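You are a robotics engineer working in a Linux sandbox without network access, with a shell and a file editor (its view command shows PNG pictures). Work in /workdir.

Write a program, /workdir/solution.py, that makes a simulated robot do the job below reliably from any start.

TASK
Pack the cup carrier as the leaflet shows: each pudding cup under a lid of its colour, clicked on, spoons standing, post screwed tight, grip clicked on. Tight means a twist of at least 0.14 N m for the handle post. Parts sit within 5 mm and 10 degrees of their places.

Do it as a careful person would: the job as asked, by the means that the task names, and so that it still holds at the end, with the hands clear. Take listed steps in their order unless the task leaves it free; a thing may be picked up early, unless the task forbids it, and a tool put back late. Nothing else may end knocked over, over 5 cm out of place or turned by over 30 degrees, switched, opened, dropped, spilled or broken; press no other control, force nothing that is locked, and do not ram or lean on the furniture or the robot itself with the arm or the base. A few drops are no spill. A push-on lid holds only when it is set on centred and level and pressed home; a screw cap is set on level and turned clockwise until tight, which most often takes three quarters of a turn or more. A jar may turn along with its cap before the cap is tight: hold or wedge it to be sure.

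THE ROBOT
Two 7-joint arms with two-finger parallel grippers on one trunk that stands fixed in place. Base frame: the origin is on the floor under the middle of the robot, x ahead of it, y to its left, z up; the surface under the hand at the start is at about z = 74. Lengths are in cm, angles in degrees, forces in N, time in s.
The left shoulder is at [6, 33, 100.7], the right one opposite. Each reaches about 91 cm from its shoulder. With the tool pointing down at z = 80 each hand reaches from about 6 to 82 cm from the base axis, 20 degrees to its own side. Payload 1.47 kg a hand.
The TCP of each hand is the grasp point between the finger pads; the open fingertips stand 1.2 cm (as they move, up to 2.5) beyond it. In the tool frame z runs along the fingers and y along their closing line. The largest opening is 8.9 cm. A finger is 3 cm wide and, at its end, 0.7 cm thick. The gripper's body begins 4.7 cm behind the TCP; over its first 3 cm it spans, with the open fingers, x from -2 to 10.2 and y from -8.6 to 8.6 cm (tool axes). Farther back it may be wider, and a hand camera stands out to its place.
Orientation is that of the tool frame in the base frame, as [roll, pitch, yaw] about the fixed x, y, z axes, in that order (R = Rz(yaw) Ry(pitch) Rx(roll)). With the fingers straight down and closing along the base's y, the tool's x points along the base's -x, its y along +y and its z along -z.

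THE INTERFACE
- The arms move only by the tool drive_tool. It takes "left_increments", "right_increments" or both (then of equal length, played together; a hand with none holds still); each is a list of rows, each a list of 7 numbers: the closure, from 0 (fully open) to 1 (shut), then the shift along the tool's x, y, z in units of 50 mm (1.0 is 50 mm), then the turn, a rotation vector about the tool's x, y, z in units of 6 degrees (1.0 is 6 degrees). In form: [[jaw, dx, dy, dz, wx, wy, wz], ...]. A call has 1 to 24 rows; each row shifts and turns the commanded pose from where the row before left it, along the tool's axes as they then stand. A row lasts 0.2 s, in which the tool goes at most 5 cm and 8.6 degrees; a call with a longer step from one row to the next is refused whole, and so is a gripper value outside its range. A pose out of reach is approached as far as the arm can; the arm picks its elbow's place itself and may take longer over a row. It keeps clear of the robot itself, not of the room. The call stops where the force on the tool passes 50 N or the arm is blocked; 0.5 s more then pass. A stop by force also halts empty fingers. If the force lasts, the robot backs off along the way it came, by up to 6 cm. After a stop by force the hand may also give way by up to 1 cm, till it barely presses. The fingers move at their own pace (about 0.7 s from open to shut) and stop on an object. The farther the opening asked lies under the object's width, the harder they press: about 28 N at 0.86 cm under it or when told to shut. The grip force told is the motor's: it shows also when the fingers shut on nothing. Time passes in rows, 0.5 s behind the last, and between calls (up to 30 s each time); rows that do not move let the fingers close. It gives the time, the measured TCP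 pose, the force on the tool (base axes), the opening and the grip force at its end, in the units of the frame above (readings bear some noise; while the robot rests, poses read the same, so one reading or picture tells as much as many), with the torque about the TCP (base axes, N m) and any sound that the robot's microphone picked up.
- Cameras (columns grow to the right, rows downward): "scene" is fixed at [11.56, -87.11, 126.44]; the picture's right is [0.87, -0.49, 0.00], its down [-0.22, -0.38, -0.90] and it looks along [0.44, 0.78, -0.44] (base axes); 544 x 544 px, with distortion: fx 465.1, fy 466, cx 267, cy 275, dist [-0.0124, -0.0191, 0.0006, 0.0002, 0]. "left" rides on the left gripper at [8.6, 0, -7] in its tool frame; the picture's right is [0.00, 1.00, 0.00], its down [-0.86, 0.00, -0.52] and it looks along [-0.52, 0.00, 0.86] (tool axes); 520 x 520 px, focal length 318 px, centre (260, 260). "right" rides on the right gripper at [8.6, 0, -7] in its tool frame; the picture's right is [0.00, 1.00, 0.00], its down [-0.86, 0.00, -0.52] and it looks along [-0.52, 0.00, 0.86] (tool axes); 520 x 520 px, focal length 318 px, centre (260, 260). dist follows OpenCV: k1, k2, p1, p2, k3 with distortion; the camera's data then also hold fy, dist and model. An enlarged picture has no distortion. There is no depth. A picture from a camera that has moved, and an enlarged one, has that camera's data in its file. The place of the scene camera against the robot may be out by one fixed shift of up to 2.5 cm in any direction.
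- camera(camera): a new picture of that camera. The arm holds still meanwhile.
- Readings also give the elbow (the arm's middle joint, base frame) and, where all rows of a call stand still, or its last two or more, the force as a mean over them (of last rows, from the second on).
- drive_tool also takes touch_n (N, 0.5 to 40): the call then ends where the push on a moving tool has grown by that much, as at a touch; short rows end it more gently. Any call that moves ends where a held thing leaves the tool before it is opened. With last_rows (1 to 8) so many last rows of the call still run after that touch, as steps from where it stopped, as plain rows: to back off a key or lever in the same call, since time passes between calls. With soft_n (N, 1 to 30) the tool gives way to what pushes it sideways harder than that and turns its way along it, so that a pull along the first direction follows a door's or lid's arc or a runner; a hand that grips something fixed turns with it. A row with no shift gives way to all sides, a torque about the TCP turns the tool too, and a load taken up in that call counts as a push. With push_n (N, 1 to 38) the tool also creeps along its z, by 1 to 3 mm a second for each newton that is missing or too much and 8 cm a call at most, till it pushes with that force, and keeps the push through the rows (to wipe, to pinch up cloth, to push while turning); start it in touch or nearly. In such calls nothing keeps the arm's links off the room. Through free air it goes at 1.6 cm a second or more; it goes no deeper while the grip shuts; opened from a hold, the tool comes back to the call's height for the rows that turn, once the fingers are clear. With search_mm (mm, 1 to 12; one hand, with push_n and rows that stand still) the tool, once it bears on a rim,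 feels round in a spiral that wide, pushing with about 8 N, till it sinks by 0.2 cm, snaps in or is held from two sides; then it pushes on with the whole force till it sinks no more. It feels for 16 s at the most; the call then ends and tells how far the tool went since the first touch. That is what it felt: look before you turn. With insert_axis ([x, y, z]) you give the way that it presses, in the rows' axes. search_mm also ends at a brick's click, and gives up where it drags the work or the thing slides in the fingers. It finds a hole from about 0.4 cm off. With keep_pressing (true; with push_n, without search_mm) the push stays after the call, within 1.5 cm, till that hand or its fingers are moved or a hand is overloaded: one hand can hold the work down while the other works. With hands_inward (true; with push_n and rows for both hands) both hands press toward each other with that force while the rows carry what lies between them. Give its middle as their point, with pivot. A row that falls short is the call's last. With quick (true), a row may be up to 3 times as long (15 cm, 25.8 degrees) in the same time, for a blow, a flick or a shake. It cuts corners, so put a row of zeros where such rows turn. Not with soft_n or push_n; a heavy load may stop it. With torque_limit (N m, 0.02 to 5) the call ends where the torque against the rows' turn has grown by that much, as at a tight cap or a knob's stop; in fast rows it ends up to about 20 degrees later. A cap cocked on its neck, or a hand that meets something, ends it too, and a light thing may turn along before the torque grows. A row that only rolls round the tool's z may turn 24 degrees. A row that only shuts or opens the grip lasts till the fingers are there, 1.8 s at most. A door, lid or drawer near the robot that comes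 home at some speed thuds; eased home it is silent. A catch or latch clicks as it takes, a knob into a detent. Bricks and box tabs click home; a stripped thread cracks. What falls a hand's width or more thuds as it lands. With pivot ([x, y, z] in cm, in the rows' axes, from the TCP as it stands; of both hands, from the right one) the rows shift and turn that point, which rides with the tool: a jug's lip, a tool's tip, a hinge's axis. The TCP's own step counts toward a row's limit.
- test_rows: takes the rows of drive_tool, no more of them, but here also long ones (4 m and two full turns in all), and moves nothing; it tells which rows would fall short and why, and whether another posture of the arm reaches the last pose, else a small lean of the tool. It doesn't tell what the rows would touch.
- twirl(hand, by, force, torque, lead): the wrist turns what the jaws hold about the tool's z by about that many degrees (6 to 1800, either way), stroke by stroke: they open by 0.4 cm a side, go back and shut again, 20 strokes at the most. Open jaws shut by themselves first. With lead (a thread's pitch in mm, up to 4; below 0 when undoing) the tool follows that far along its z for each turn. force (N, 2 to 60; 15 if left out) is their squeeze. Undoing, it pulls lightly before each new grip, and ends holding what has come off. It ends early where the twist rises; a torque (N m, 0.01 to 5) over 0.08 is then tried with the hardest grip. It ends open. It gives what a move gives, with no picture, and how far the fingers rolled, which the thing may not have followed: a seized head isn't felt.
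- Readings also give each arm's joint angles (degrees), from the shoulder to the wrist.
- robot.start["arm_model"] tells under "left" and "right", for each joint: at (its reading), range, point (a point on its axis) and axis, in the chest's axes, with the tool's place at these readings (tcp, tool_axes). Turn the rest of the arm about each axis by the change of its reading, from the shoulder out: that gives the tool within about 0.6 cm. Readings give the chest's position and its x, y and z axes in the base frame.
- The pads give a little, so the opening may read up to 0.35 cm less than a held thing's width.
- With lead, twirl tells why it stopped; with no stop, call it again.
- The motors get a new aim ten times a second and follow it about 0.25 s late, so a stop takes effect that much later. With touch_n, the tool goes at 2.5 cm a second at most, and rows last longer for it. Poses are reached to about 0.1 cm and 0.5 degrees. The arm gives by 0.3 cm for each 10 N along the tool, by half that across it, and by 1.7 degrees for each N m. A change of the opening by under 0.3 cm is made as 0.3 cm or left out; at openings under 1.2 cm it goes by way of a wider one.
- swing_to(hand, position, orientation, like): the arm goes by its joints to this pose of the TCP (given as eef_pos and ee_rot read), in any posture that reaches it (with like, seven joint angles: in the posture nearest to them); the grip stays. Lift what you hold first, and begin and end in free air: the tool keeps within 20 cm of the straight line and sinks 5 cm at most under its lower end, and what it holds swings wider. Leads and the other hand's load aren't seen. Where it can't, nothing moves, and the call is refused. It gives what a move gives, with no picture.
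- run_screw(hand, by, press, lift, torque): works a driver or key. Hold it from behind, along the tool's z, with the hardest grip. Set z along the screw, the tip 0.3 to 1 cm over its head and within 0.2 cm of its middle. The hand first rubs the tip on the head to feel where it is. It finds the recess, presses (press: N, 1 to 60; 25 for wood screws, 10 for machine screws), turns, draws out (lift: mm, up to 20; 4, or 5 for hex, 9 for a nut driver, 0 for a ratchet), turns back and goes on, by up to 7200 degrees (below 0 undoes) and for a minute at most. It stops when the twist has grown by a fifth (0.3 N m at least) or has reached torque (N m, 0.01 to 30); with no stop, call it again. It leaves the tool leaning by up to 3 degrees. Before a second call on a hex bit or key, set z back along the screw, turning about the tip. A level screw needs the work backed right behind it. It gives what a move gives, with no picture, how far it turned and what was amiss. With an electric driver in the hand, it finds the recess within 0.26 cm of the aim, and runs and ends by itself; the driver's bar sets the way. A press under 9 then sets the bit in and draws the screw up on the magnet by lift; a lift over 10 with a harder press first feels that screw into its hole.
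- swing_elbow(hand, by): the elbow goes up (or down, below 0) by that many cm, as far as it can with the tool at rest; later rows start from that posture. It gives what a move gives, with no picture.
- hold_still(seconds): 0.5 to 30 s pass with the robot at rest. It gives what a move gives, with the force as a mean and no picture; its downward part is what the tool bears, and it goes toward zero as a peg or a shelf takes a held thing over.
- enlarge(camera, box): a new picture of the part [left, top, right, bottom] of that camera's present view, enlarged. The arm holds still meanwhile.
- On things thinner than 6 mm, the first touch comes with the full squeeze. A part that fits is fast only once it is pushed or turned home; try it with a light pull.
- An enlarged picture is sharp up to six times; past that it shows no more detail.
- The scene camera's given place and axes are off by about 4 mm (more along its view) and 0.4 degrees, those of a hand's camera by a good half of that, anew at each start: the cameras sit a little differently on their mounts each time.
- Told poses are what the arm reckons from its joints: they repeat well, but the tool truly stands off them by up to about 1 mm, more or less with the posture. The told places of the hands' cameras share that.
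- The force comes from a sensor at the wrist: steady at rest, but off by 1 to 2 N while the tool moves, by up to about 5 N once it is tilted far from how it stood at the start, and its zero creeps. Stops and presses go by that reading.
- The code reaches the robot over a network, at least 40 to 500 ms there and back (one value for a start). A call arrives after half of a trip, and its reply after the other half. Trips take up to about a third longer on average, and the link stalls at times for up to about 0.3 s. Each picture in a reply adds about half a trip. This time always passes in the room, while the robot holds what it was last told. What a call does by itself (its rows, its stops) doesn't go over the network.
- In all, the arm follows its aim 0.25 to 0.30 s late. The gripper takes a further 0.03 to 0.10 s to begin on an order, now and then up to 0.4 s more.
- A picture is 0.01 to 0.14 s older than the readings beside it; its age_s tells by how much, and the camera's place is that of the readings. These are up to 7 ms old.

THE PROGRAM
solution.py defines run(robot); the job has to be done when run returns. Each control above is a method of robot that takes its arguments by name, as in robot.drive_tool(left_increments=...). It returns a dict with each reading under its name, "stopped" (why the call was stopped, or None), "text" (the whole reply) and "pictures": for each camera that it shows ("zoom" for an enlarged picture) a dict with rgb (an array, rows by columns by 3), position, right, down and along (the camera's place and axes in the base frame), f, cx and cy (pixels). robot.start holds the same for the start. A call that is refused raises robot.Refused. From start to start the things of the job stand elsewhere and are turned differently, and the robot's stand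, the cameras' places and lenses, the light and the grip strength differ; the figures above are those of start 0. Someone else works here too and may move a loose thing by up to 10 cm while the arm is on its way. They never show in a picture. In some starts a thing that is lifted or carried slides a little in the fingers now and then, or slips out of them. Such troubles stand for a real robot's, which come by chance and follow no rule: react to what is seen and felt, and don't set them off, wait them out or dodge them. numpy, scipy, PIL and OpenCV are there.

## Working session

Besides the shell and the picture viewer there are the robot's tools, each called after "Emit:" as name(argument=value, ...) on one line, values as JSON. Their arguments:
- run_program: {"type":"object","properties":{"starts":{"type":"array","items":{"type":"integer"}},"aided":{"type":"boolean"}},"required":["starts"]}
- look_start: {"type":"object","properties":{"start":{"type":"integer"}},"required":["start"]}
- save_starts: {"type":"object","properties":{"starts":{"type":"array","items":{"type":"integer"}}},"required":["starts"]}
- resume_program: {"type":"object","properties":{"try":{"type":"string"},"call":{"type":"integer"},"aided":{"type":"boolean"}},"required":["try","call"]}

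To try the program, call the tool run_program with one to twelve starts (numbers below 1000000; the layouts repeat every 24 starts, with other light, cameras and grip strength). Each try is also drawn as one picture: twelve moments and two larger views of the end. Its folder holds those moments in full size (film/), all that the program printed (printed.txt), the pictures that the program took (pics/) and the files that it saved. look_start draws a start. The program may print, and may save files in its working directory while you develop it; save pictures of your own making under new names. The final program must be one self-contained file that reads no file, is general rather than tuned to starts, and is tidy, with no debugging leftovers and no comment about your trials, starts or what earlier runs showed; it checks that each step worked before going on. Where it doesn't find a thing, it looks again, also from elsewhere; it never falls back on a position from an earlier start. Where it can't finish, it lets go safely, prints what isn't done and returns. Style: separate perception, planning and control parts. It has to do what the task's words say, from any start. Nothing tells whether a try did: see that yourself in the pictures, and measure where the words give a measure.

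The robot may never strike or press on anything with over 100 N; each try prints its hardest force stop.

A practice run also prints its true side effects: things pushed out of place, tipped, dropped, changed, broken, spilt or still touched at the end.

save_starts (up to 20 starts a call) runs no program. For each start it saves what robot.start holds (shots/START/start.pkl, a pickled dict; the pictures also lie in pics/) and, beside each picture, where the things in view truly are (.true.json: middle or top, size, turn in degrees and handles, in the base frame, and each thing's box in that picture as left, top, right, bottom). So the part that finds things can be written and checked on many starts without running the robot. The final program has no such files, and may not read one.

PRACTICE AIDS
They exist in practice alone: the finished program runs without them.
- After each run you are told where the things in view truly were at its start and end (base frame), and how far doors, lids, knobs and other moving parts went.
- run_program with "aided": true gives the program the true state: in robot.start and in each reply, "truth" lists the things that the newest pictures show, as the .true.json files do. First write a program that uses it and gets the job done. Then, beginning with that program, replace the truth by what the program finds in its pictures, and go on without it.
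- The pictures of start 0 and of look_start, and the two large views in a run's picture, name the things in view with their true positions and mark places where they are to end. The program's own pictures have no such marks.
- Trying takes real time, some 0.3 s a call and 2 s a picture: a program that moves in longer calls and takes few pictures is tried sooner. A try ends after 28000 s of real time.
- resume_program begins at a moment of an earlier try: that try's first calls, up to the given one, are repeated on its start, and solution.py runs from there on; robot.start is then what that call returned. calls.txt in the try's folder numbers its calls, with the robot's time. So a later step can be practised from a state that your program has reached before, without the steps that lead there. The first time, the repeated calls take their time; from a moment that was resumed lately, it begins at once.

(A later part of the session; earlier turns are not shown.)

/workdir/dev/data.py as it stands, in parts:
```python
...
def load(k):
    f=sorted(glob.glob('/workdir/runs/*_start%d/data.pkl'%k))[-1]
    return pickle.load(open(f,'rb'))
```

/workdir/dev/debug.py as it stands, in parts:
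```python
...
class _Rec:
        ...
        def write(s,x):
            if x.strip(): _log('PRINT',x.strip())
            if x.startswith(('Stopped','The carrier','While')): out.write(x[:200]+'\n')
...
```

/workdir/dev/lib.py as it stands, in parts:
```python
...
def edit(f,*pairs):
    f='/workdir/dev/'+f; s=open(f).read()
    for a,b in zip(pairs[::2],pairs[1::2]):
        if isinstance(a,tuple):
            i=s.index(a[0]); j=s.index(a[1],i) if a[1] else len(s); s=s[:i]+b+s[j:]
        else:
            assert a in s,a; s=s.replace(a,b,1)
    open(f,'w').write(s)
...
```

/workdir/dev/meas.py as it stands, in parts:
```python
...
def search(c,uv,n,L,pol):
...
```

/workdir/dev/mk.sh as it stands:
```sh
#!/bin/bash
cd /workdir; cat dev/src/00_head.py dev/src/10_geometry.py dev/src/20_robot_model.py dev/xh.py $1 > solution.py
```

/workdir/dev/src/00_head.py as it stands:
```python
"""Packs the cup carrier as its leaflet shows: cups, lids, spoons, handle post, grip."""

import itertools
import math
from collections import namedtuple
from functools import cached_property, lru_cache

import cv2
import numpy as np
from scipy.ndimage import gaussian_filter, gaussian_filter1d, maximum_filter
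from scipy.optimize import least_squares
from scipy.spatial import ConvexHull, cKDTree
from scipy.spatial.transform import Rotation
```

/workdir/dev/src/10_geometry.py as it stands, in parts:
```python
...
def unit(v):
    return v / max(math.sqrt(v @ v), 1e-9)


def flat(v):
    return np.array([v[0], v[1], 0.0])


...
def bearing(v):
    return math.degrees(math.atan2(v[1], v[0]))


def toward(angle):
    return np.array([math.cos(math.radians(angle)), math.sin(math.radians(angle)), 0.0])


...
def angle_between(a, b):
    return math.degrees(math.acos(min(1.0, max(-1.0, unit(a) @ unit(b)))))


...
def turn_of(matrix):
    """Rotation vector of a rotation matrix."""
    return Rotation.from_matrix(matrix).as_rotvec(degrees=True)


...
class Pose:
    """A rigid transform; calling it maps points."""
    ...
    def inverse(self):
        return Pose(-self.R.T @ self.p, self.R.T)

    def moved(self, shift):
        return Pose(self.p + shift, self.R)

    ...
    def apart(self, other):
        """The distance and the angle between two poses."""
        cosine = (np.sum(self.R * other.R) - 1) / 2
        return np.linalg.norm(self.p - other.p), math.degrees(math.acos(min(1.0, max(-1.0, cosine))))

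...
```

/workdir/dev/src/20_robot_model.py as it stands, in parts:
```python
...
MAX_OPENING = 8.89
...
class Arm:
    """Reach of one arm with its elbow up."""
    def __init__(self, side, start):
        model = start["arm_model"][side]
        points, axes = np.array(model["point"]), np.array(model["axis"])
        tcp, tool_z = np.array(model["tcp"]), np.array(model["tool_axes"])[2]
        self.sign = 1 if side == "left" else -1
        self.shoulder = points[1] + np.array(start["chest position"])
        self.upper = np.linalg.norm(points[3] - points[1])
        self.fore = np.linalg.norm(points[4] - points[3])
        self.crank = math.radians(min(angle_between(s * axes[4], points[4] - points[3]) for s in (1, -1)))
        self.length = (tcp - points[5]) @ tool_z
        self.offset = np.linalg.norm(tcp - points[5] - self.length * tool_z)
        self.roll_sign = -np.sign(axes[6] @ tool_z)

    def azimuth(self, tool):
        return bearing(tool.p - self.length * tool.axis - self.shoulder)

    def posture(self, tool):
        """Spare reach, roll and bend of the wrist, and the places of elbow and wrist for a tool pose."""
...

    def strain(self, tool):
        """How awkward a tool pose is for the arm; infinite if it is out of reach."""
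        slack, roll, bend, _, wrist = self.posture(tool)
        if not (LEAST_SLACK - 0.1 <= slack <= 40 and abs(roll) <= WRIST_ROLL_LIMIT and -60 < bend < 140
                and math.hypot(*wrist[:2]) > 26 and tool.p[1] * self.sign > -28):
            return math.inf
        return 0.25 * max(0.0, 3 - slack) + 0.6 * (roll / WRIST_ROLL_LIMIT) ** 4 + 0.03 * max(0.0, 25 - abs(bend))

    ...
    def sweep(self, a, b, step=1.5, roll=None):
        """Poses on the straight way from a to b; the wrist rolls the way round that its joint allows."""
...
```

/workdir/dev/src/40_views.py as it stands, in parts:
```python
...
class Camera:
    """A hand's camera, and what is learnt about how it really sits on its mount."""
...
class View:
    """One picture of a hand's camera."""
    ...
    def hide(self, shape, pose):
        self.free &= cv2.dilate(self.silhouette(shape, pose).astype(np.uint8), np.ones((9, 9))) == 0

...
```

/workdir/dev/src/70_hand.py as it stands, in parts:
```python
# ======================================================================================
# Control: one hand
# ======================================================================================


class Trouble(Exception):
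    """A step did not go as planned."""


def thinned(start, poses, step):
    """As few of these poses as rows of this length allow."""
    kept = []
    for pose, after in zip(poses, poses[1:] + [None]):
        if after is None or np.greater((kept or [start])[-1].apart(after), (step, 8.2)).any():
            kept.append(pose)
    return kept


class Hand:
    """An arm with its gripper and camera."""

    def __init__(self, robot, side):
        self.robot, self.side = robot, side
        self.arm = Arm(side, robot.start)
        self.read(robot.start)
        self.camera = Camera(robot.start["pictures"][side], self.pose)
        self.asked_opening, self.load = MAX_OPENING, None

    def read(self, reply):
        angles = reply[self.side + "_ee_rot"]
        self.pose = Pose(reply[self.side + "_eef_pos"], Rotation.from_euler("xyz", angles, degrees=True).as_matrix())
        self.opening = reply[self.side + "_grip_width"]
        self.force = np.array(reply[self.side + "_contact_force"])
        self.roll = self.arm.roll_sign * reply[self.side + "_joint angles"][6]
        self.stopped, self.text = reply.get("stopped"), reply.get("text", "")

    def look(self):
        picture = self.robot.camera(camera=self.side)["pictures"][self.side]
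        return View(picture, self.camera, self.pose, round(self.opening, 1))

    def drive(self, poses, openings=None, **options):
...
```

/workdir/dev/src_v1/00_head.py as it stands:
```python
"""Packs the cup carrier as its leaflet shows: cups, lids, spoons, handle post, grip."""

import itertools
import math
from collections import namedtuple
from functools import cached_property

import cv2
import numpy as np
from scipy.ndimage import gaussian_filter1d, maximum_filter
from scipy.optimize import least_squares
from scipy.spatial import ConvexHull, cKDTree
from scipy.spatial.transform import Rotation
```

```bash
cd /workdir; tail -45 solution.py; cat dev/j.py; cat runs/017_*/printed.txt | head -40 | cut -c1-250; ls runs | tail -20 | tr '\n' ' '
```

```text
def _l(s): v=_look(s); v.n=_G['r'].n; return v
Hand.look=_l
_init=Packer.__init__
def _i(s,robot): _G['packer']=s; _init(s,robot)
Packer.__init__=_i
_run=run
def run(robot,log='log.txt'):
    _G['r']=_Rec(robot); _G['f']=open(log,'w'); out=_sys.stdout; t=_time.time()
    class Tee:
        def write(s,x):
            if x.strip(): _log('PRINT',x.strip())
            if x.startswith(('Stopped','The carrier','While')): out.write(x[:200]+'\n')
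        def flush(s): pass
    _sys.stdout=Tee()
    try: _run(_G['r'])
    except Exception:
        _log('CRASH',_tb.format_exc()); out.write('crash '+_tb.format_exc()[-200:])
        if ('replay' in _G): raise
    finally:
        _sys.stdout=out; _G['r']._f and _G['r']._f.close(); _log('END clock',_G['r'].clock,'real %.0f cpu %.0f'%(_time.time()-t,_time.process_time()))
def _exp(s):
    R=s.left.robot; h=s.left
    def say(tag,r):
        h.read(r); print(tag,'t%.1f'%r['clock'],h.pose.p.round(1),np.round(r['left_joint angles']),np.round(r['left_elbow']),[l for l in r['text'].split('\n') if not l.startswith(('left_','right_','chest','clock','truth','  ','{','['))],file=_G['f'],flush=True)
    def go(p,hd,l):
        try: h.move_to(tool_pose(p,hd,l*Y))
        except Trouble as e: print(e,file=_G['f'])
        say('go',R.hold_still(seconds=.5))
    def test(p,hd,l):
        c=h.pose.inverse()@tool_pose(p,hd,l*Y); r=R.test_rows(left_increments=[[0,*(c.p/5).tolist(),*(turn_of(c.R)/6).tolist()]]); print('test',{k:v for k,v in r.items() if k!='truth'},file=_G['f'],flush=True)
    def sw(like):
        e=Rotation.from_matrix(h.pose.R).as_euler('xyz',degrees=True).tolist()
        try: say('swing',R.swing_to(hand='left',position=h.pose.p.tolist(),orientation=e,like=like))
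        except R.Refused as e: print('refused',e,file=_G['f'])
    s.park(s.right); s.hands=[s.left,s.right]
    test((60,20,100),0,0); test((100,20,100),0,0); test((30,-30,100),0,0)
    for p in ((62,3,107),(62,36,107),(46,36,107),(45,3,107)): go(p,0,-31)
    say('elbow',R.swing_elbow(hand='left',by=30))
    sw([48,-20,0,130,0,45,55])
    for p in ((62,3,107),(62,36,107),(46,36,107),(45,3,107)): go(p,0,-31)
    go((48,-11,95),-75,0); say('elbow',R.swing_elbow(hand='left',by=30))
    go((46,-1,95),-60,-45); go((48,-5,100),0,0)
    sw([42,15,0,95,0,70,42])
    raise GiveUp('enough')
Packer.pack=_exp
from lib import *
R=Run(sys.argv[1]); a,b=map(int,sys.argv[2:4]); np.set_printoptions(precision=0)
for n,c in enumerate(R.calls):
    if n and a<=n<=b and c[0]!='camera':
        side=c[1].get('hand') or [k for k in c[1] if 'incr' in k][0].split('_')[0]; h=R.hands[side]; h.read(c[2]); P=h.arm.posture(h.pose); hd,l=heading_and_lean(h.pose)
        print(n,side[0],h.pose.p,'h%.0f l%.0f'%(hd,l[1]),'q',np.array(c[2][side+'_joint angles']),'elb',np.array(c[2][side+'_elbow'])-P.elbow,'az%.0f roll%.0f/%.0f'%(h.arm.azimuth(h.pose),P.roll,h.roll))
Stopped: enough. Not done: all of it.
009_start0 010_start0 011_start0 012_start0 013_start0 014_start0 015_start0 015_start1 015_start10 015_start11 015_start2 015_start3 015_start4 015_start5 015_start6 015_start7 015_start8 015_start9 016_start10 017_start10 
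```

```bash
cd /workdir; grep -E "^(go|swing|test|elbow|refused)" runs/017_start10/log.txt | cut -c1-330; python3 - <<'P'
import pickle,numpy as np
np.set_printoptions(suppress=True,precision=2,linewidth=170)
s=pickle.load(open('shots/0/start.pkl','rb'))
for side in('left','right'):
    m=s['arm_model'][side]
    print(side,m['at'],m['range']); print(np.array(m['axis']).tolist()); print(np.array(m['point']).tolist())
P
```

```text
test {'stopped': None, 'text': 'every row is in reach', 'every row is in reach': '', 'pictures': {}}
test {'stopped': None, 'text': 'left hand would fall short: row 1 (row 1: the arm is stretched; short by 29.0 cm and 0.0 degrees; no clear posture reaches the last pose from here)', 'left hand would fall short': 'row 1 (row 1: the arm is stretched; short by 29.0 cm and 0.0 degrees; no clear posture reaches the last pose from her
test {'stopped': None, 'text': 'every row is in reach', 'every row is in reach': '', 'pictures': {}}
go t22.9 [ 62.    3.1 107. ] [ 10.  12.  25.  96. -29.  49.  48.] [ 16.  29. 128.] []
go t29.1 [ 62.1  35.9 107. ] [ -8.  -6.   5. 119.   4.  36.  -6.] [  8.  33. 130.] []
go t33.1 [ 46.1  36.  107.1] [ -9. -38.   3. 145.   8.  43. -11.] [ -8.  30. 127.] []
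go t39.5 [ 45.1   3.1 107. ] [-15. -26.  52. 125.   1.  46.  38.] [ -2.  26. 129.] []
elbow t40.9 [ 45.    3.2 106.9] [  9. -17.  33. 125. -15.  48.  50.] [  1.  31. 130.] ['left hand out of reach, approached as far as the arm can: row 1']
swing t42.0 [ 45.    3.1 106.9] [ 26. -15.  17. 124. -22.  49.  55.] [  3.  33. 130.] []
go t46.2 [ 62.1   3.  107.1] [ 21.  12.  13.  96. -26.  48.  46.] [ 16.  28. 128.] []
go t52.6 [ 62.   36.1 107. ] [  3.  -6.  -6. 119.   2.  36.  -5.] [  8.  34. 130.] []
go t56.6 [ 46.  36. 107.] [  0. -39.  -5. 146.  -1.  42.  -4.] [ -8.  34. 127.] []
go t63.0 [ 45.2   3.1 106.8] [ -2. -20.  42. 124.  -9.  47.  46.] [  0.  29. 130.] []
go t67.7 [ 48. -11.  95.] [ 18.  34.  39.  81. -22.  73. -16.] [ 24.  24. 123.] []
elbow t68.8 [ 48. -11.  95.] [ 24.  31.  30.  81. -16.  72. -20.] [ 22.  23. 123.] ['left hand out of reach, approached as far as the arm can: row 1']
go t72.2 [46.  -1.1 95. ] [  4.  -5.  38. 137.  79.  15. -90.] [  8.  30. 130.] []
go t76.8 [ 48.   -4.9 100. ] [  2.  25.  51.  88. -20.  76.  55.] [ 21.  29. 126.] []
swing t78.7 [ 48.  -5. 100.] [42. 18.  0. 89. -0. 73. 42.] [ 16.  24. 127.] []
left [-39.93, -14.78, -3.15, 124.81, -0.84, 69.95, 137.31] [[-175.0, 175.0], [-116.0, 118.0], [-175.0, 175.0], [-3.0, 181.0], [-175.0, 175.0], [-95.0, 178.0], [-175.0, 175.0]]
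[[0.0, 0.0, -1.0], [-0.6418, 0.7669, 0.0], [0.1956, 0.1637, -0.9669], [-0.6816, 0.7316, -0.014], [-0.6906, -0.6368, 0.3428], [-0.6779, 0.7351, -0.0002], [-0.0001, 0.0002, 1.0]]
[[6.0, 33.0, 0.0], [6.0, 33.0, 0.0], [0.27, 28.2, 28.33], [3.97, 31.68, 29.67], [29.5, 55.37, 25.21], [29.5, 55.37, 25.21], [35.09, 60.52, 15.5]]
right [78.76, -33.79, -44.64, 119.08, -23.14, 86.63, -139.33] [[-175.0, 175.0], [-116.0, 118.0], [-175.0, 175.0], [-3.0, 181.0], [-175.0, 175.0], [-95.0, 178.0], [-175.0, 175.0]]
[[0.0, 0.0, 1.0], [-0.9808, 0.1949, 0.0], [-0.1084, -0.5455, 0.8311], [-0.584, 0.7114, 0.3908], [0.7557, 0.6523, -0.0582], [-0.6535, 0.7569, -0.0016], [0.0016, -0.0008, -1.0]]
[[6.0, -33.0, 0.0], [6.0, -33.0, 0.0], [2.82, -48.98, 24.35], [7.05, -46.66, 26.43], [35.23, -26.34, 31.56], [35.23, -26.34, 31.56], [41.0, -21.38, 21.86]]
```

```bash
cd /workdir; cat dev/tp.py; for k in 3 4 7 8; do echo == $k; grep -E "SURVEY" runs/015_start$k/log.txt | tail -1 | cut -c1-260; grep calibrated runs/015_start$k/log.txt | cut -c1-60; done; grep -B2 "slipped" runs/015_start*/log.txt | cut -c10-150 | grep -v "^$" | head -40
```

```text
"""offline planner test on the true layouts"""
from lib import *
import json
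def layout(k):
    T={}
    for f in glob.glob(f'/workdir/shots/{k}/pics/*.true.json'):
        for t in json.load(open(f))['things']: T[(t['name'],tuple(np.round(t['centre'],0)))]=t
    T=list(T.values()); sp=np.array([t['centre'] for t in T if 'spoon' in t['name']])
    C=np.array([sp[0,0]-9,sp[:,1].min()-15.5,75.6]); sc=Scene(upright(C)); sc.board_low[:2]=-17.4,-39.9; sc.board_high[:2]=15.35,39.9
    sc.leaflet=Pose(C+(20,-3,-1.1),turn(29.5*Y)); sc.seats=seats_for('brown yellow pink yellow pink brown'.split())
    for t in T:
        col,*_,n=t['name'].split(); K=dict(cup=CUPS,lid=LIDS,spoon=SPOONS)[n]; c=np.array(t['centre']); R=turn((t['yaw']+90)*Z)
        if t['tilt']>3:
            l=c-C; out=max([(l[0]-15.35,X),(-17.4-l[0],-X),(l[1]-39.9,Y),(-39.9-l[1],-Y)],key=lambda p:p[0])[1]
            R=turn(cross(Z,out)*t['tilt'])@R
        p=Part(K,col,Pose(c-R@K.shape.middle,R),t['tilt']<=3)
        if p.standing: p.pose.p[2]=75.6
        else: p.pose.p[2]+=74-K.shape.lowest(p.pose)
        sc.parts.append(p)
    sc.parts.append(Part(POSTS,None,upright(C+(9,-20,0)),True))
    g=Part(GRIPS,None,Pose(C+(19,-33,-.35),turn(15*Z)@turn(90*Y)),False) if k in(4,10,13) else Part(GRIPS,'black',upright(C+(0,-31.5,0),30),True)
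    if not any(contact(g,p) for p in sc.parts): sc.parts.append(g)
    sc.rack=[upright(s.pose.p) for s in sc.loose(SPOONS)]; sc.holders=sc.rack+[upright(C+(9,-20,0))]
    return sc
for k in map(int,sys.argv[1:]):
    sc=layout(k); P=Packer(FakeRobot(k)); out=[]; T0=time.time(); n=0
    for K in STEPS:
        for it in range(14):
            parts=[p for p in sc.loose(K) if any(s.takes(p) and (not s.base or s.base.part) for s in sc.seats)]
            if K is LIDS:
                for s in sc.seats:
                    if s.kind is CUPS and not s.part: p=Part(CUPS,s.colour,sc.seat_pose(s),True); sc.parts.append(p); sc.fill(s,p)
                parts=sc.loose(K)
            if not parts: break
            t=time.time(); m=plan_move(sc,P.hands,parts,[]); t=time.time()-t; n+=1
            if not m: out.append('FAIL %s %s %.0fs'%(K.name,[(p.middle.round(),round(p.pose.tilt)) for p in parts],t)); [sc.forget(p) for p in parts]; break
            a,b=m.part.pose@m.grasp.hold,m.goal.pose@m.grasp.hold; la,lb=(heading_and_lean(x)[1][1] for x in (a,b))
            ob=Obstacles(sc,m.part); ld=Load(m.part,m.grasp.hold.inverse(),m.grasp)
            r=plan_route(m.hand.arm,ob,a.moved((K.entry+1.5)*Z),None,b.moved((m.goal.entry+1.5)*Z),m.grasp.width,ld)
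            r2=plan_route(m.hand.arm,Obstacles(sc),tool_pose((38,45*m.hand.arm.sign,104),0),None,backed(a,m.grasp.standoff(K.shape)),m.grasp.opening,None)
            if not m.goal.seat or max(abs(la),abs(lb))>20 or t>5 or not r or not r2: out.append('%s%s%s %d/%d%s%s%s'%(m.hand.side[0].upper(),K.name,'' if m.goal.seat else '>stop',la,lb,' %.0fs'%t if t>5 else '','' if r else ' NOROUTE','' if r2 else ' NOAPPROACH'))
            if m.hand is not P.hands[0]: P.hands.reverse()
            m.part.pose=comes_to_rest(sc,K,m.goal.pose); m.part.standing=m.part.pose.tilt<1
            if m.goal.seat: sc.fill(m.goal.seat,m.part)
    print(k,'%d moves %.0fs'%(n,time.time()-T0),', '.join(out),flush=True)
== 3
 495 SURVEY [6, 6, 6, 1, 1] seated 5 2s grip[ 72.8 -34.9  77.1] t0 y89 s0.81; brown lid[ 82.3 -44.6  76. ] t32 y-0 s1.00 LYING; brown cup[85.3 21.7 76.3] t83 y-8 s0.95 LYING
  46 calibrated [66.03 -8.02 75.57] y-0.0 (array([-0.14, -0.
== 4
 753 SURVEY [6, 6, 6, 1, 1] seated 17 2s grip[ 65.3 -55.9  75.3] t88 y-105 s0.60 LYING; spoon[68.6 12.8 76.2] t88 y-174 s0.97 LYING
  46 calibrated [ 60.96 -13.06  75.6 ] y-0.0 (array([ 0.04, 
== 7
 563 SURVEY [6, 6, 6, 1, 1] seated 17 2s grip[ 73.9 -44.4  77.1] t0 y132 s0.84; spoon[ 63.3 -13.9  76.9] t91 y-3 s0.98 LYING
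  46 calibrated [ 61.1  -18.01  75.57] y0.0 (array([ 0.09,  
== 8
 659 SURVEY [6, 6, 6, 1, 1] seated 11 2s grip[ 54.9 -30.2  77.1] t0 y3 s0.78; yellow lid[66.1 -3.2 77.8] t1 y12 s0.90 LYING
  46 calibrated [66.01 -7.92 75.59] y0.0 (array([-0.07, -0.0
start4/log.txt- 243   feel short -0.04 lateral [-0.01 -0.09] F [-0.1  0.6 -0.3]
start4/log.txt- 246     ! stopped in row 5 (left hand): the held thing left the tool; the commanded pose is now the measured one
start4/log.txt: 246 PRINT Looking again: the brown cup slipped from the fingers.
start4/log.txt- 589 PRINT Looking again: the left arm fell short.
start4/log.txt- 590     ! heard: thud | stopped in row 9 (left hand): the held thing left the tool; the commanded pose is now the measured on
start4/log.txt: 590 PRINT Looking again: the spoon slipped from the fingers.
start6/log.txt-1191   load shift [-0.42 -0.06 -0.33] rot [ 0.  -7.3  0. ] s0.75 n20  [err [-1.72  0.6   3.34] tilt 14 yawerr 0]
start6/log.txt-1192     ! stopped in row 1 (left hand): the held thing left the tool; the commanded pose is now the measured one
start6/log.txt:1192 PRINT Looking again: the spoon slipped from the fingers.
start7/log.txt- 176   feel short 0.00 lateral [0.04 0.07] F [-0.7  0.1  0.2]
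start7/log.txt- 179     ! stopped in row 7 (right hand): the held thing left the tool; the commanded pose is now the measured one
start7/log.txt: 179 PRINT Looking again: the yellow cup slipped from the fingers.
start7/log.txt- 463   track spoon[70.1 19.  81.1] t0 y0 s0.94 moved [0. 0. 0.]   [err [0.08 0.01 0.02] tilt 0 yawerr 0]
start7/log.txt- 465   feel short -0.05 lateral [ 0.06 -0.1 ] F [ 0.5  0.4 -0.8]
start7/log.txt: 468 PRINT Looking again: the spoon slipped from the fingers.
start8/log.txt- 114   feel short 0.01 lateral [-0.  0.] F [ 0.3 -0.2  0.1]
start8/log.txt- 117     ! stopped in row 5 (right hand): the held thing left the tool; the commanded pose is now the measured one
start8/log.txt: 117 PRINT Looking again: the yellow cup slipped from the fingers.
start8/log.txt- 209   feel short -0.03 lateral [0.   0.07] F [-0.7 -0.7  0.5]
start8/log.txt- 211     ! stopped in row 3 (left hand): the held thing left the tool; the commanded pose is now the measured one
start8/log.txt: 211 PRINT Looking again: the pink cup slipped from the fingers.
start8/log.txt- 297   feel short 0.02 lateral [-0.02  0.04] F [ 0.  -0.3  0.6]
start8/log.txt- 300     ! stopped in row 15 (right hand): the held thing left the tool; the commanded pose is now the measured one
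start8/log.txt: 300 PRINT Looking again: the yellow lid slipped from the fingers.
```

```bash
cd /workdir/dev; cat > /tmp/e1.py <<'P'
from lib import edit
edit('src/00_head.py','from functools import','from contextlib import suppress\nfrom functools import')
edit('src/20_robot_model.py',
'''        self.roll_sign = -np.sign(axes[6] @ tool_z)
''','''        self.swivel_sign, self.roll_sign = np.sign(axes[0, 2]), -np.sign(axes[6] @ tool_z)
''',
'''    def strain(self, tool):''','''    def joints(self, tool):
        """About the joint angles of that posture."""
        _, roll, bend, elbow, wrist = self.posture(tool)
        upper, ahead = elbow - self.shoulder, unit(flat(wrist - self.shoulder))
        return [self.swivel_sign * bearing(ahead), bearing((upper[2], upper @ ahead)) - 10, 0.0,
                angle_between(upper, wrist - elbow) + 23, 0.0, bend, self.roll_sign * roll]

    def strain(self, tool):''',
'0.03 * max(0.0, 25 - abs(bend))','0.06 * max(0.0, 30 - abs(bend))')
open('src/70_hand.py','w').write('''# ======================================================================================
# Control: one hand
# ======================================================================================

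SQUEEZE = 0.9  # how far under a part's width the fingers are told to close


class Trouble(Exception):
    """A step did not go as planned."""


class NoWay(Trouble):
    """A hand cannot get to a pose."""


def thinned(start, poses, step):
    """As few of these poses as rows of this length allow."""
    kept = []
    for pose, after in zip(poses, poses[1:] + [None]):
        if after is None or np.greater((kept or [start])[-1].apart(after), (step, 8.2)).any():
            kept.append(pose)
    return kept


class Hand:
    """An arm with its gripper and camera."""

    def __init__(self, robot, side):
        self.robot, self.side = robot, side
        self.arm = Arm(side, robot.start)
        self.read(robot.start)
        self.camera = Camera(robot.start["pictures"][side], self.pose)
        self.asked_opening, self.load = MAX_OPENING, None

    def read(self, reply):
        angles = reply[self.side + "_ee_rot"]
        self.pose = Pose(reply[self.side + "_eef_pos"], Rotation.from_euler("xyz", angles, degrees=True).as_matrix())
        self.opening = reply[self.side + "_grip_width"]
        self.force = np.array(reply[self.side + "_contact_force"])
        self.joints = reply[self.side + "_joint angles"]
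        self.roll = self.arm.roll_sign * self.joints[6]
        self.stopped, self.text = reply.get("stopped"), reply.get("text", "")

    @property
    def twist(self):
        """How far the arm has drifted from the posture that the plans count on."""
        return max(abs(self.joints[2]), abs(self.roll - self.arm.posture(self.pose).roll))

    def look(self):
        """A view of the hand's camera, without its load."""
        view = self.look_at_load()
        if self.load:
            view.hide(self.load.part.shape, self.pose @ self.load.pose)
        return view

    def look_at_load(self):
        picture = self.robot.camera(camera=self.side)["pictures"][self.side]
        return View(picture, self.camera, self.pose, round(self.opening, 1))

    def rows(self, poses, openings):
        changes = [before.inverse() @ pose for before, pose in zip([self.pose] + poses, poses)]
        return np.array([[1 - opening / MAX_OPENING, *change.p / 5, *turn_of(change.R) / 6]
                         for change, opening in zip(changes, openings)])

    def can_follow(self, poses):
        """Whether the arm would reach all these poses in turn, from its present posture."""
        poses = poses[::-math.ceil(len(poses) / 24)][::-1]
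        rows = self.rows(poses, [self.asked_opening] * len(poses))
        return "fall short" not in self.robot.test_rows(**{self.side + "_increments": rows.tolist()})["text"]

    def drive(self, poses, openings=None, **options):
        """Runs one row for each pose, up to a stop."""
        openings = openings or [self.asked_opening] * len(poses)
        self.asked_opening = openings[-1]
        for rows in np.array_split(self.rows(poses, openings), math.ceil(len(poses) / 24)):
            self.read(self.robot.drive_tool(**{self.side + "_increments": rows.tolist()}, **options))
            self.check_load()
            if "out of reach" in self.text and self.pose.apart(poses[-1])[0] > 0.5:
                raise NoWay(f"the {self.side} arm fell short")
            if self.stopped:
                if not options:
                    raise Trouble(f"the {self.side} arm was stopped")
                return

    def check_load(self):
        if self.load and ("left the tool" in self.text or self.opening < self.load.grasp.width - 0.65):
            part, self.load = self.load.part, None
            raise Trouble(f"the {part} slipped from the fingers")

    def follow(self, legs, opening):
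        """Goes along the legs of a route; the fingers take their new opening once the first is behind."""
        poses, openings = [], []
        for i, leg in enumerate(legs):
            leg = thinned((poses or [self.pose])[-1], leg, 4.5 if i == 1 else 3.0)
            leg += leg[-1:] * (i < len(legs) - 1)
            poses += leg
            openings += [self.asked_opening if i == 0 and len(legs) > 1 else opening] * len(leg)
        self.drive(poses, openings)

    def untwist(self):
        """Gives the arm the posture that the plans count on; the hand has to be in free air."""
        angles = Rotation.from_matrix(self.pose.R).as_euler("xyz", degrees=True)
        with suppress(self.robot.Refused):
            self.read(self.robot.swing_to(hand=self.side, position=self.pose.p.tolist(), orientation=angles.tolist(),
                                          like=[float(angle) for angle in self.arm.joints(self.pose)]))
        self.check_load()

    def move_to(self, goal, tolerance=0.3):
        """Goes straight to a pose, and again if the arm stays behind."""
        for _ in range(3):
            self.drive(thinned(self.pose, self.arm.sweep(self.pose, goal, roll=self.roll), 2.0))
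            miss = goal.p - self.pose.p
            if max(np.linalg.norm(flat(miss)), abs(miss[2]) / 3) < tolerance and self.pose.apart(goal)[1] < 0.7:
                return

    def feel_to(self, goal, force=3.0, step=0.3):
        """Goes slowly to a pose or a touch; gives how far from the pose it ended."""
        way = unit(goal.p - self.pose.p)
        count = math.ceil(self.pose.apart(goal)[0] / step)
        self.drive([goal.moved(-way * step * k) if k < count - 1 else self.pose.moved(way * 0.1)
                    for k in range(count - 1, -1, -1)] + [goal] * (count == 1), touch_n=force)
        return (goal.p - self.pose.p) @ way

    def set_opening(self, opening):
        self.drive([self.pose], [opening])

    def grip(self, width):
        """Closes the fingers on something of this width; tells whether it is there."""
        self.set_opening(max(0.0, width - SQUEEZE))
        return abs(self.opening - width) < 0.45

    def release(self):
        load, self.load = self.load, None
        load.part.pose = self.pose @ load.pose
        self.set_opening(load.grasp.opening)

    def push_down(self, force):
        """Pushes down by as far as the arm gives under this force, and eases off; tells whether something clicked."""
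        way = -Z - 0.24 * toward(self.arm.azimuth(self.pose))
        depths = np.arange(0.2, 0.064 * force + 0.5, 0.2)
        self.drive([self.pose.moved(way * depth) for depth in depths], touch_n=force)
        clicked = "snap" in self.text
        if self.force[2] > 4:
            self.drive([self.pose.moved(-way * 0.055 * self.force[2])])
        return clicked or "snap" in self.text

    def twirl(self, angle, torque):
        """Screws in what the fingers hold and ends open; tells whether the twist reached the torque."""
        self.load = None
        self.read(self.robot.twirl(hand=self.side, by=angle, force=25, torque=torque, lead=1.0))
        self.asked_opening = min(MAX_OPENING, self.opening)
        return "rose to the torque" in self.text
''')
P
python3 /tmp/e1.py; cd /workdir; grep -h -A3 "press_home" runs/015_start*/log.txt | head -20 | cut -c1-200; grep -h -B5 "press_home" runs/015_start4/log.txt | head -30 | cut -c1-220
```

```text
 293   press_home True
 293   finish True off [0.07 0.08 0.01]
 293 PLAN spoon[70.  21.9 81.2] t0 y0 s1.00 left w0.8/3.2 c0.0 h-90 l0 -> spoon at [-7.29, -4.0] h-90 l0 0s clock 529
 295   track spoon[70.  21.9 81.2] t0 y0 s1.00 moved [0. 0. 0.]   [err [0.01 0.08 0.08] tilt 0 yawerr 0]
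--
 496   press_home True
 496   finish True off [-0.04 -0.17  0.01]
 500   carrier [61.03  2.09 75.55] y0.1 s0.76 n289
 500 PRINT The carrier is packed.
--
 472   press_home True
 472   finish True off [-0.18 -0.44 -0.  ]
 472 PLAN brown lid[ 44.9 -52.2  76.4] t0 y-0 s0.79 right w5.5/7.2 c0.0 h-60 l0 -> brown lid at [-4.5, -8.0] h-60 l0 0s clock 885
 474   track brown lid[ 44.9 -52.2  76.4] t0 y-0 s0.53 moved [ 0.02 -0.06 -0.  ]   [err [-0.02 -0.03  0.19] tilt 14 yawerr 113]
 460   track brown cup[65.4 -4.9 78.9] t0 y-3 s1.00 moved [-0.05  0.06 -0.  ]   [err [-0.09 -0.04  0.01] tilt 0 yawerr -1]
 463   feel short 0.81 lateral [ 0.01 -0.01] F [0.  0.1 0.3]
 468   track brown lid[65.2 -5.4 81.6] t0 y-0 s0.51 moved [ 0.04 -0.28 -0.  ]   [err [-0.07  0.12 -0.38] tilt 10 yawerr 86]
 470   feel short 1.38 lateral [ 0.12 -0.03] F [-0.1 -0.2  0.2]
 471     ! heard: snap | stopped in row 7 (right hand): the force on the tool passed its limit at 92 N (the readings are from after the stop); the commanded pose is now the measured one
 472   press_home TrueTraceback (most recent call last):
  File "/tmp/e1.py", line 1, in <module>
    from lib import edit
ModuleNotFoundError: No module named 'lib'
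```

```bash
cd /workdir/dev; export PYTHONPATH=/workdir/dev; python3 /tmp/e1.py && grep -c untwist src/70_hand.py; cd /workdir; sed -n '/^ 455/,/^ 472/p' runs/015_start4/log.txt | cut -c1-200 | head -20
```

```text
Traceback (most recent call last):
  File "/tmp/e1.py", line 1, in <module>
    from lib import edit
  File "/workdir/dev/lib.py", line 3, in <module>
    from mont import mont
  File "/workdir/dev/mont.py", line 1, in <module>
    import sys,cv2,numpy as np
ModuleNotFoundError: No module named 'cv2'
```

```bash
cd /workdir; python3 - <<'P'
import re,glob,collections,numpy as np
S=collections.defaultdict(list); F=collections.defaultdict(list)
for f in glob.glob('runs/015_*/log.txt'):
    k=None; prev=''
    for l in open(f):
        m=re.search(r'PLAN (?:\w+ )?(cup|lid|spoon|post|grip)\[',l)
        if m: k=m.group(1); seat='stop' not in l
        m=re.search(r'load shift.* s([\d.]+) n(\d+)',l)
        if m: S[k].append((float(m.group(1)),int(m.group(2)))); prev='load'
        m=re.search(r'feel short (\S+)',l)
        if m and prev=='load' and seat: F[k].append(float(m.group(1))); prev=''
for k,v in S.items():
    v=np.array(v); print(k,len(v),'score',np.percentile(v[:,0],[0,2,10,50]).round(2),'n',np.percentile(v[:,1],[0,10,50,100]),'low',sorted(v[:,0])[:6],'feel',np.percentile(F[k],[0,10,50,90,100]).round(2))
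P
grep -h "carrier \[" runs/015_*/log.txt | sed 's/.* n//' | sort -n | awk '{a[NR]=$1} END{print a[1],a[int(NR*.05)],a[int(NR*.25)],a[int(NR/2)]}'; grep -c "carrier LOST" runs/015_*/log.txt | tr '\n' ' '; grep -h "heard" runs/015_start[29]/log.txt | cut -c1-110 | sed 's/^ *[0-9]* *//' | sort | uniq -c
```

```text
cup 105 score [0.7  0.71 0.8  0.94] n [ 74.  91.  95. 105.] low [np.float64(0.7), np.float64(0.71), np.float64(0.71), np.float64(0.71), np.float64(0.74), np.float64(0.77)] feel [-0.14  0.6   0.72  0.85  2.39]
lid 65 score [0.12 0.28 0.6  0.97] n [82. 89. 93. 97.] low [np.float64(0.12), np.float64(0.23), np.float64(0.41), np.float64(0.55), np.float64(0.6), np.float64(0.6)] feel [0.53 0.78 0.85 1.29 2.17]
spoon 153 score [0.   0.34 0.73 0.83] n [ 20.  62.  75. 178.] low [np.float64(0.0), np.float64(0.1), np.float64(0.3), np.float64(0.33), np.float64(0.66), np.float64(0.68)] feel [-0.03  0.2   0.72  2.8   2.92]
post 2 score [0.74 0.74 0.74 0.74] n [164.  164.5 166.5 169. ] low [np.float64(0.74), np.float64(0.75)] feel [1.25 1.25 1.25 1.25 1.25]
grip 7 score [0.95 0.95 0.96 0.96] n [66. 66. 67. 68.] low [np.float64(0.95), np.float64(0.96), np.float64(0.96), np.float64(0.96), np.float64(0.96), np.float64(0.96)] feel [0.77 0.83 1.87 2.01 2.02]
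82 101 132 180
runs/015_start0/log.txt:1 runs/015_start1/log.txt:1 runs/015_start10/log.txt:0 runs/015_start11/log.txt:0 runs/015_start2/log.txt:0 runs/015_start3/log.txt:0 runs/015_start4/log.txt:0 runs/015_start5/log.txt:1 runs/015_start6/log.txt:0 runs/015_start7/log.txt:0 runs/015_start8/log.txt:0 runs/015_start9/log.txt:0      14 ! heard: snap
```

```bash
cd /workdir; grep -A200 -m1 "PLAN spoon" runs/015_start9/log.txt | grep -v -E "carrier \[|heard" | cut -c1-150 | sed 's/  */ /g' | head -75
```

```text
 321 PLAN spoon[75. 11.7 81.1] t0 y-0 s1.00 left w0.8/3.2 c0.0 h-90 l-18 -> spoon at [-7.29, -4.0] h-90 l-18 0s clock 537
 323 track spoon[75. 11.7 81.1] t0 y-0 s1.00 moved [0. 0. 0.] [err [ 0.03 -0.05 -0.05] tilt 0 yawerr 0]
 325 feel short -0.05 lateral [0.05 0.04] F [ 1. 0.2 -0.3]
 329 load shift [-0.34 -0.04 0.26] rot [-0.4 -0.7 -0.3] s1.00 n49 [err [ 0.06 0.22 -0.49] tilt 1 yawerr 0]
 332 feel short 2.47 lateral [ 0.03 -0. ] F [ 1.1 -0.3 -0.6]
 335 load shift [-0.01 0.02 0. ] rot [-0.1 -0.1 -0. ] s1.00 n51 [err [-0.02 0.14 -0.4 ] tilt 0 yawerr 0]
 338 feel short 0.39 lateral [ 0. -0.01] F [ 0.7 -0.2 -0.3]
 341 track spoon[ 58.7 -11.9 81.8] t0 y0 s1.00 moved [0. 0. 0.] [err [ 0.03 0.2 -0.09] tilt 0 yawerr 0]
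 341 finish True off [0.03 0.02 0.01]
 341 PLAN spoon[75. 16.1 81.1] t0 y-0 s1.00 left w0.8/3.2 c0.0 h90 l12 -> spoon at [-7.29, 4.0] h90 l12 0s clock 564
 344 track spoon[75. 16.1 81.1] t0 y-0 s1.00 moved [0. 0. 0.] [err [ 0.03 -0.04 -0.05] tilt 0 yawerr 0]
 346 feel short 0.10 lateral [-0.02 0.04] F [ 1.3 0. -0.5]
 350 load shift [-0.09 0.1 0.32] rot [-0. -1. -0.] s0.99 n112 [err [ 0.14 -0.28 -0.42] tilt 1 yawerr 0]
 353 feel short 0.45 lateral [-0. -0.05] F [ 0.6 -0.5 0. ]
 356 track spoon[58.7 -3.9 81.8] t0 y0 s1.00 moved [0. 0. 0.] [err [-0. 0.07 -0.1 ] tilt 0 yawerr 0]
 356 finish True off [-0.14 -0.01 0.01]
 356 PLAN spoon[75.1 29. 81.1] t0 y-0 s1.00 left w0.8/3.2 c0.0 h90 l0 -> spoon at [0.0, 12.2] h90 l0 0s clock 588
 358 track spoon[75.1 29. 81.1] t0 y-0 s1.00 moved [0. 0. 0.] [err [ 0.06 -0.04 -0.05] tilt 0 yawerr 0]
 360 feel short -0.11 lateral [ 0.06 -0. ] F [ 0.8 0.1 -0.7]
 364 load shift [-0.02 0.12 0. ] rot [ 0.3 -0. 0.1] s0.93 n95 [err [ 0.12 -0.11 -0.11] tilt 1 yawerr 0]
 369 feel short 2.84 lateral [ 0.01 -0.05] F [ 1.2 -0.1 -1. ]
 372 load shift [-0.07 -0.02 0. ] rot [-0.1 -0. 0. ] s0.89 n92 [err [ 0.04 -0.13 -0.14] tilt 1 yawerr 0]
 376 feel short 2.88 lateral [ 0.01 -0.01] F [ 0.9 0. -0.7]
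 379 load shift [-0.11 -0.01 0. ] rot [ 0.1 -0. 0. ] s0.86 n93 [err [ 0.11 -0.18 -0.16] tilt 2 yawerr 0]
 384 feel short 2.92 lateral [-0.08 0.06] F [ 0.3 -0.6 -0.5]
 387 load shift [-0.02 0.04 0. ] rot [ 0.1 -0. 0. ] s0.88 n93 [err [ 0.07 -0.23 -0.17] tilt 2 yawerr 0]
 392 feel short 0.76 lateral [-0.01 -0.07] F [ 1.6 -0.2 0.4]
 395 track spoon[66.1 4.3 81.8] t0 y-0 s1.00 moved [0. 0. 0.] [err [ 0.21 -0.21 -0.21] tilt 4 yawerr -1]
 395 finish True off [-0.1 -0.03 0.01]
 395 PLAN spoon[75. 7.5 81.1] t0 y-0 s1.00 left w2.2/3.9 c0.6 h-0 l-18 -> spoon at [7.29, 4.0] h0 l-18 0s clock 631
 397 track spoon[75. 7.5 81.1] t0 y-0 s1.00 moved [0. 0. 0.] [err [ 0.03 -0.05 -0.05] tilt 0 yawerr 0]
 399 feel short -0.05 lateral [-0. -0.06] F [ 1.4 -0.5 -0.2]
 403 load shift [-0.03 -0.13 -0. ] rot [ 0.2 -0.1 0.2] s0.85 n72 [err [ 0. -0.01 -0.17] tilt 1 yawerr 0]
 407 feel short 0.74 lateral [-0.02 -0.03] F [ 1.2 -0.2 -0.2]
 410 track spoon[73.5 -3.9 81.8] t0 y-0 s1.00 moved [0. 0. 0.] [err [ 0.2 0.12 -0.11] tilt 0 yawerr 0]
 410 finish True off [ 0.16 0.13 -0.01]
 410 PLAN spoon[75. 24.7 81.1] t0 y-0 s1.00 left w0.8/3.2 c0.0 h90 l0 -> stop [75. 29. 76.] t0 h-0 l0 2s clock 651
 412 track spoon[75. 24.7 81.1] t0 y-0 s1.00 moved [0. 0. 0.] [err [ 0.05 -0.04 -0.05] tilt 0 yawerr 0]
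 414 feel short -0.03 lateral [0. 0.06] F [ 1.2 -0.1 -0.5]
 418 load shift [-0.08 0. 0.31] rot [ 0.3 -0.6 0.1] s0.93 n95 [err [-0.19 0.04 -0.44] tilt 0 yawerr 0]
 423 feel short 0.37 lateral [0.02 0.02] F [0.8 0.1 0. ]
 426 track spoon[75.1 29. 81.1] t0 y-90 s1.00 moved [0. 0. 0.] [err [ 0.06 -0.04 -0.05] tilt 0 yawerr 1]
 426 PLAN spoon[75. 20.4 81.1] t0 y-0 s1.00 left w2.2/3.9 c0.6 h-0 l-30 -> spoon at [7.29, -4.0] h-0 l-30 1s clock 678
 428 track spoon[75. 20.4 81.1] t0 y-0 s1.00 moved [0. 0. 0.] [err [ 0.05 -0.04 -0.05] tilt 0 yawerr 0]
 431 feel short -0.00 lateral [ 0.03 -0. ] F [ 1. -0.7 -0.2]
 435 load shift [ 0.11 -0.08 -0. ] rot [ 0.1 -0. 0.1] s0.82 n55 [err [ 0.16 0.03 -0.13] tilt 1 yawerr 0]
 438 feel short 0.77 lateral [0.03 0.03] F [1.3 0. 0.3]
 441 track spoon[ 73.3 -12. 81.8] t0 y-0 s1.00 moved [0. 0. 0.] [err [ 0.04 -0. -0.1 ] tilt 0 yawerr 0]
 441 finish True off [-0.01 0. -0.01]
 441 PLAN spoon[75.1 29. 81.1] t0 y-90 s1.00 left w0.8/3.2 c0.0 h0 l-6 -> stop [75. 16. 76.] t0 h-0 l-6 3s clock 699
 443 track spoon[75.1 29. 81.1] t0 y-90 s1.00 moved [0. 0. 0.] [err [ 0.06 -0.04 -0.05] tilt 0 yawerr 1]
 445 feel short -0.03 lateral [0.08 0.02] F [ 1.5 -0.1 -0.4]
 449 load shift [-0.1 0. 0.33] rot [-0.1 -1.8 -0. ] s0.93 n81 [err [ 0.02 -0.04 -0.4 ] tilt 0 yawerr 0]
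 452 feel short 0.38 lateral [-0.01 -0.08] F [1.6 0.4 0. ]
 455 track spoon[75. 16.1 81.1] t0 y-90 s1.00 moved [0. 0. 0.] [err [ 0.03 -0.04 -0.05] tilt 0 yawerr 0]
 455 PLAN spoon[75. 16.1 81.1] t0 y-90 s1.00 left w0.8/3.2 c0.0 h-0 l-6 -> stop [75. 16. 76.] t0 h-0 l-6 2s clock 722
 457 track spoon[75. 16.1 81.1] t0 y-90 s1.00 moved [0. 0. 0.] [err [ 0.03 -0.04 -0.05] tilt 0 yawerr 0]
 459 feel short -0.02 lateral [0.02 0.04] F [ 1.3 -0.1 -0.3]
 463 load shift [-0.09 -0.11 0.24] rot [-0.2 -1.6 -0.1] s0.90 n79 [err [-0.06 0.05 -0.29] tilt 0 yawerr 0]
 468 feel short 2.64 lateral [ 0.04 -0.01] F [ 1.1 -0.2 -0.6]
 471 load shift [-0.01 0.03 0. ] rot [ 0.1 -0. 0. ] s0.91 n74 [err [ 0.08 -0.01 -0.35] tilt 1 yawerr 2]
 474 feel short 0.45 lateral [ 0.02 -0.01] F [ 1.3 -0.3 0.3]
 477 track spoon[75. 16.1 81.1] t0 y-90 s1.00 moved [0. 0. 0.] [err [ 0.03 -0.04 -0.05] tilt 0 yawerr 2]
 477 PLAN spoon[75. 16.1 81.1] t0 y-90 s1.00 left w0.8/3.2 c0.0 h0 l-6 -> stop [75. 16. 76.] t0 h-0 l-6 2s clock 747
 479 track spoon[75. 16.1 81.1] t0 y-90 s1.00 moved [0. 0. 0.] [err [ 0.03 -0.04 -0.05] tilt 0 yawerr 2]
 481 feel short 0.00 lateral [0.04 0.08] F [ 0.9 -0.1 -0.6]
 485 load shift [-0.07 -0.01 0.41] rot [-0.2 -2.8 -0.1] s0.72 n76 [err [ 0.05 -0.01 -0.44] tilt 1 yawerr 2]
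 488 feel short 0.29 lateral [-0.05 0.09] F [ 1.4 -0.1 0.8]
 491 track spoon[75. 16.1 81.1] t0 y-90 s1.00 moved [0. 0. 0.] [err [ 0.03 -0.14 -0.05] tilt 0 yawerr 2]
 491 PLAN spoon[75. 16.1 81.1] t0 y-90 s1.00 left w0.8/3.2 c0.0 h-0 l-6 -> stop [75. 16. 76.] t0 h-0 l-6 2s clock 765
 493 track spoon[75. 16.1 81.1] t0 y-90 s1.00 moved [0. 0. 0.] [err [ 0.03 -0.14 -0.05] tilt 0 yawerr 2]
 495 feel short -0.04 lateral [-0.1 -0.01] F [1. 0. 0.]
 499 load shift [-0.38 -0.07 0.64] rot [ 0.4 -0.4 0.2] s0.96 n85 [err [-0.25 -0.01 -0.8 ] tilt 1 yawerr 2]
 504 feel short 2.20 lateral [-0.02 0.03] F [ 1.7 -0.5 -1.1]
 507 load shift [-0.1 0.01 -0. ] rot [ 0. -0.1 0.1] s0.99 n90 [err [-0.32 -0.01 -0.81] tilt 1 yawerr 4]
```

```bash
cd /workdir; python3 - <<'P'
import re,glob
for f in sorted(glob.glob('runs/015_*/log.txt')):
    cur=None; out=[]
    for l in open(f):
        m=re.search(r'PLAN spoon.* (left|right) w(\S+)/.* h(\S+) l(\S+) -> (spoon at \[.*\]|stop)',l)
        if m: cur=[m.group(1)[0]+m.group(2),'l'+m.group(4),m.group(5).replace('spoon at ','').replace(' ','').replace('.0','').replace('.29',''),[],[]]; continue
        if 'PLAN' in l: cur=None
        if cur:
            m=re.search(r'yawerr (\S+)\]',l)
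            if m: cur[3].append(int(m.group(1)))
            m=re.search(r'feel short (\S+)',l)
            if m: cur[4].append(float(m.group(1)))
            if 'finish' in l: out.append('%s %s %s y%d/%d/%d n%d'%(*cur[:3],cur[3][0],cur[3][1],cur[3][-1],len(cur[4])-1))
    if out: print(f[9:16],' | '.join(out))
P
```

```text
start0/ l0.8 l0 [-7,-4] y0/0/0 n1 | l0.8 l0 [-7,4] y0/0/0 n1 | l0.8 l0 [0,12.2] y0/15/13 n5 | l0.8 l12 [7,4] y0/0/0 n1 | r2.2 l-18 [7,-4] y0/0/0 n1
start1/ l0.8 l-6 [-7,-4] y0/0/0 n1 | l0.8 l0 [-7,4] y0/0/0 n1 | l0.8 l0 [0,12.2] y0/18/15 n1 | l2.2 l-12 [7,4] y0/0/0 n1
start2/ l0.8 l0 [-7,-4] y0/0/14 n5 | l0.8 l0 [-7,4] y0/0/0 n1 | l0.8 l0 [7,4] y0/0/0 n1 | l0.8 l0 [0,12.2] y0/0/0 n1 | l0.8 l-6 [0,-12.2] y0/0/0 n1 | l0.8 l6 [7,-4] y0/0/0 n1
start4/ l0.8 l0 [-7,4] y0/0/0 n1 | l0.8 l0 [0,12.2] y0/0/0 n1 | l0.8 l0 [-7,-4] y0/0/0 n1 | r0.8 l-12 [7,-4] y0/0/0 n1 | l2.2 l-18 [7,4] y0/0/0 n1
start6/ l0.8 l-12 [-7,-4] y0/0/0 n2 | l0.8 l-18 [-7,4] y0/0/0 n2 | l0.8 l0 [0,12.2] y0/0/0 n1 | l2.2 l-18 [7,4] y0/0/0 n1 | l2.2 l-30 [7,-4] y0/0/0 n1
start7/ l0.8 l0 [-7,4] y0/0/0 n1 | l0.8 l-6 [0,12.2] y0/0/0 n1 | l0.8 l-12 [-7,-4] y0/0/0 n1 | r0.8 l-6 [7,-4] y0/-15/-15 n1 | r2.2 l-24 [7,4] y0/0/0 n1
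start9/ l0.8 l-18 [-7,-4] y0/0/0 n2 | l0.8 l12 [-7,4] y0/0/0 n1 | l0.8 l0 [0,12.2] y0/0/-1 n4 | l2.2 l-18 [7,4] y0/0/0 n1 | l2.2 l-30 [7,-4] y0/0/0 n1 | r0.8 l-36 [0,-12.2] y5/5/8 n1
```

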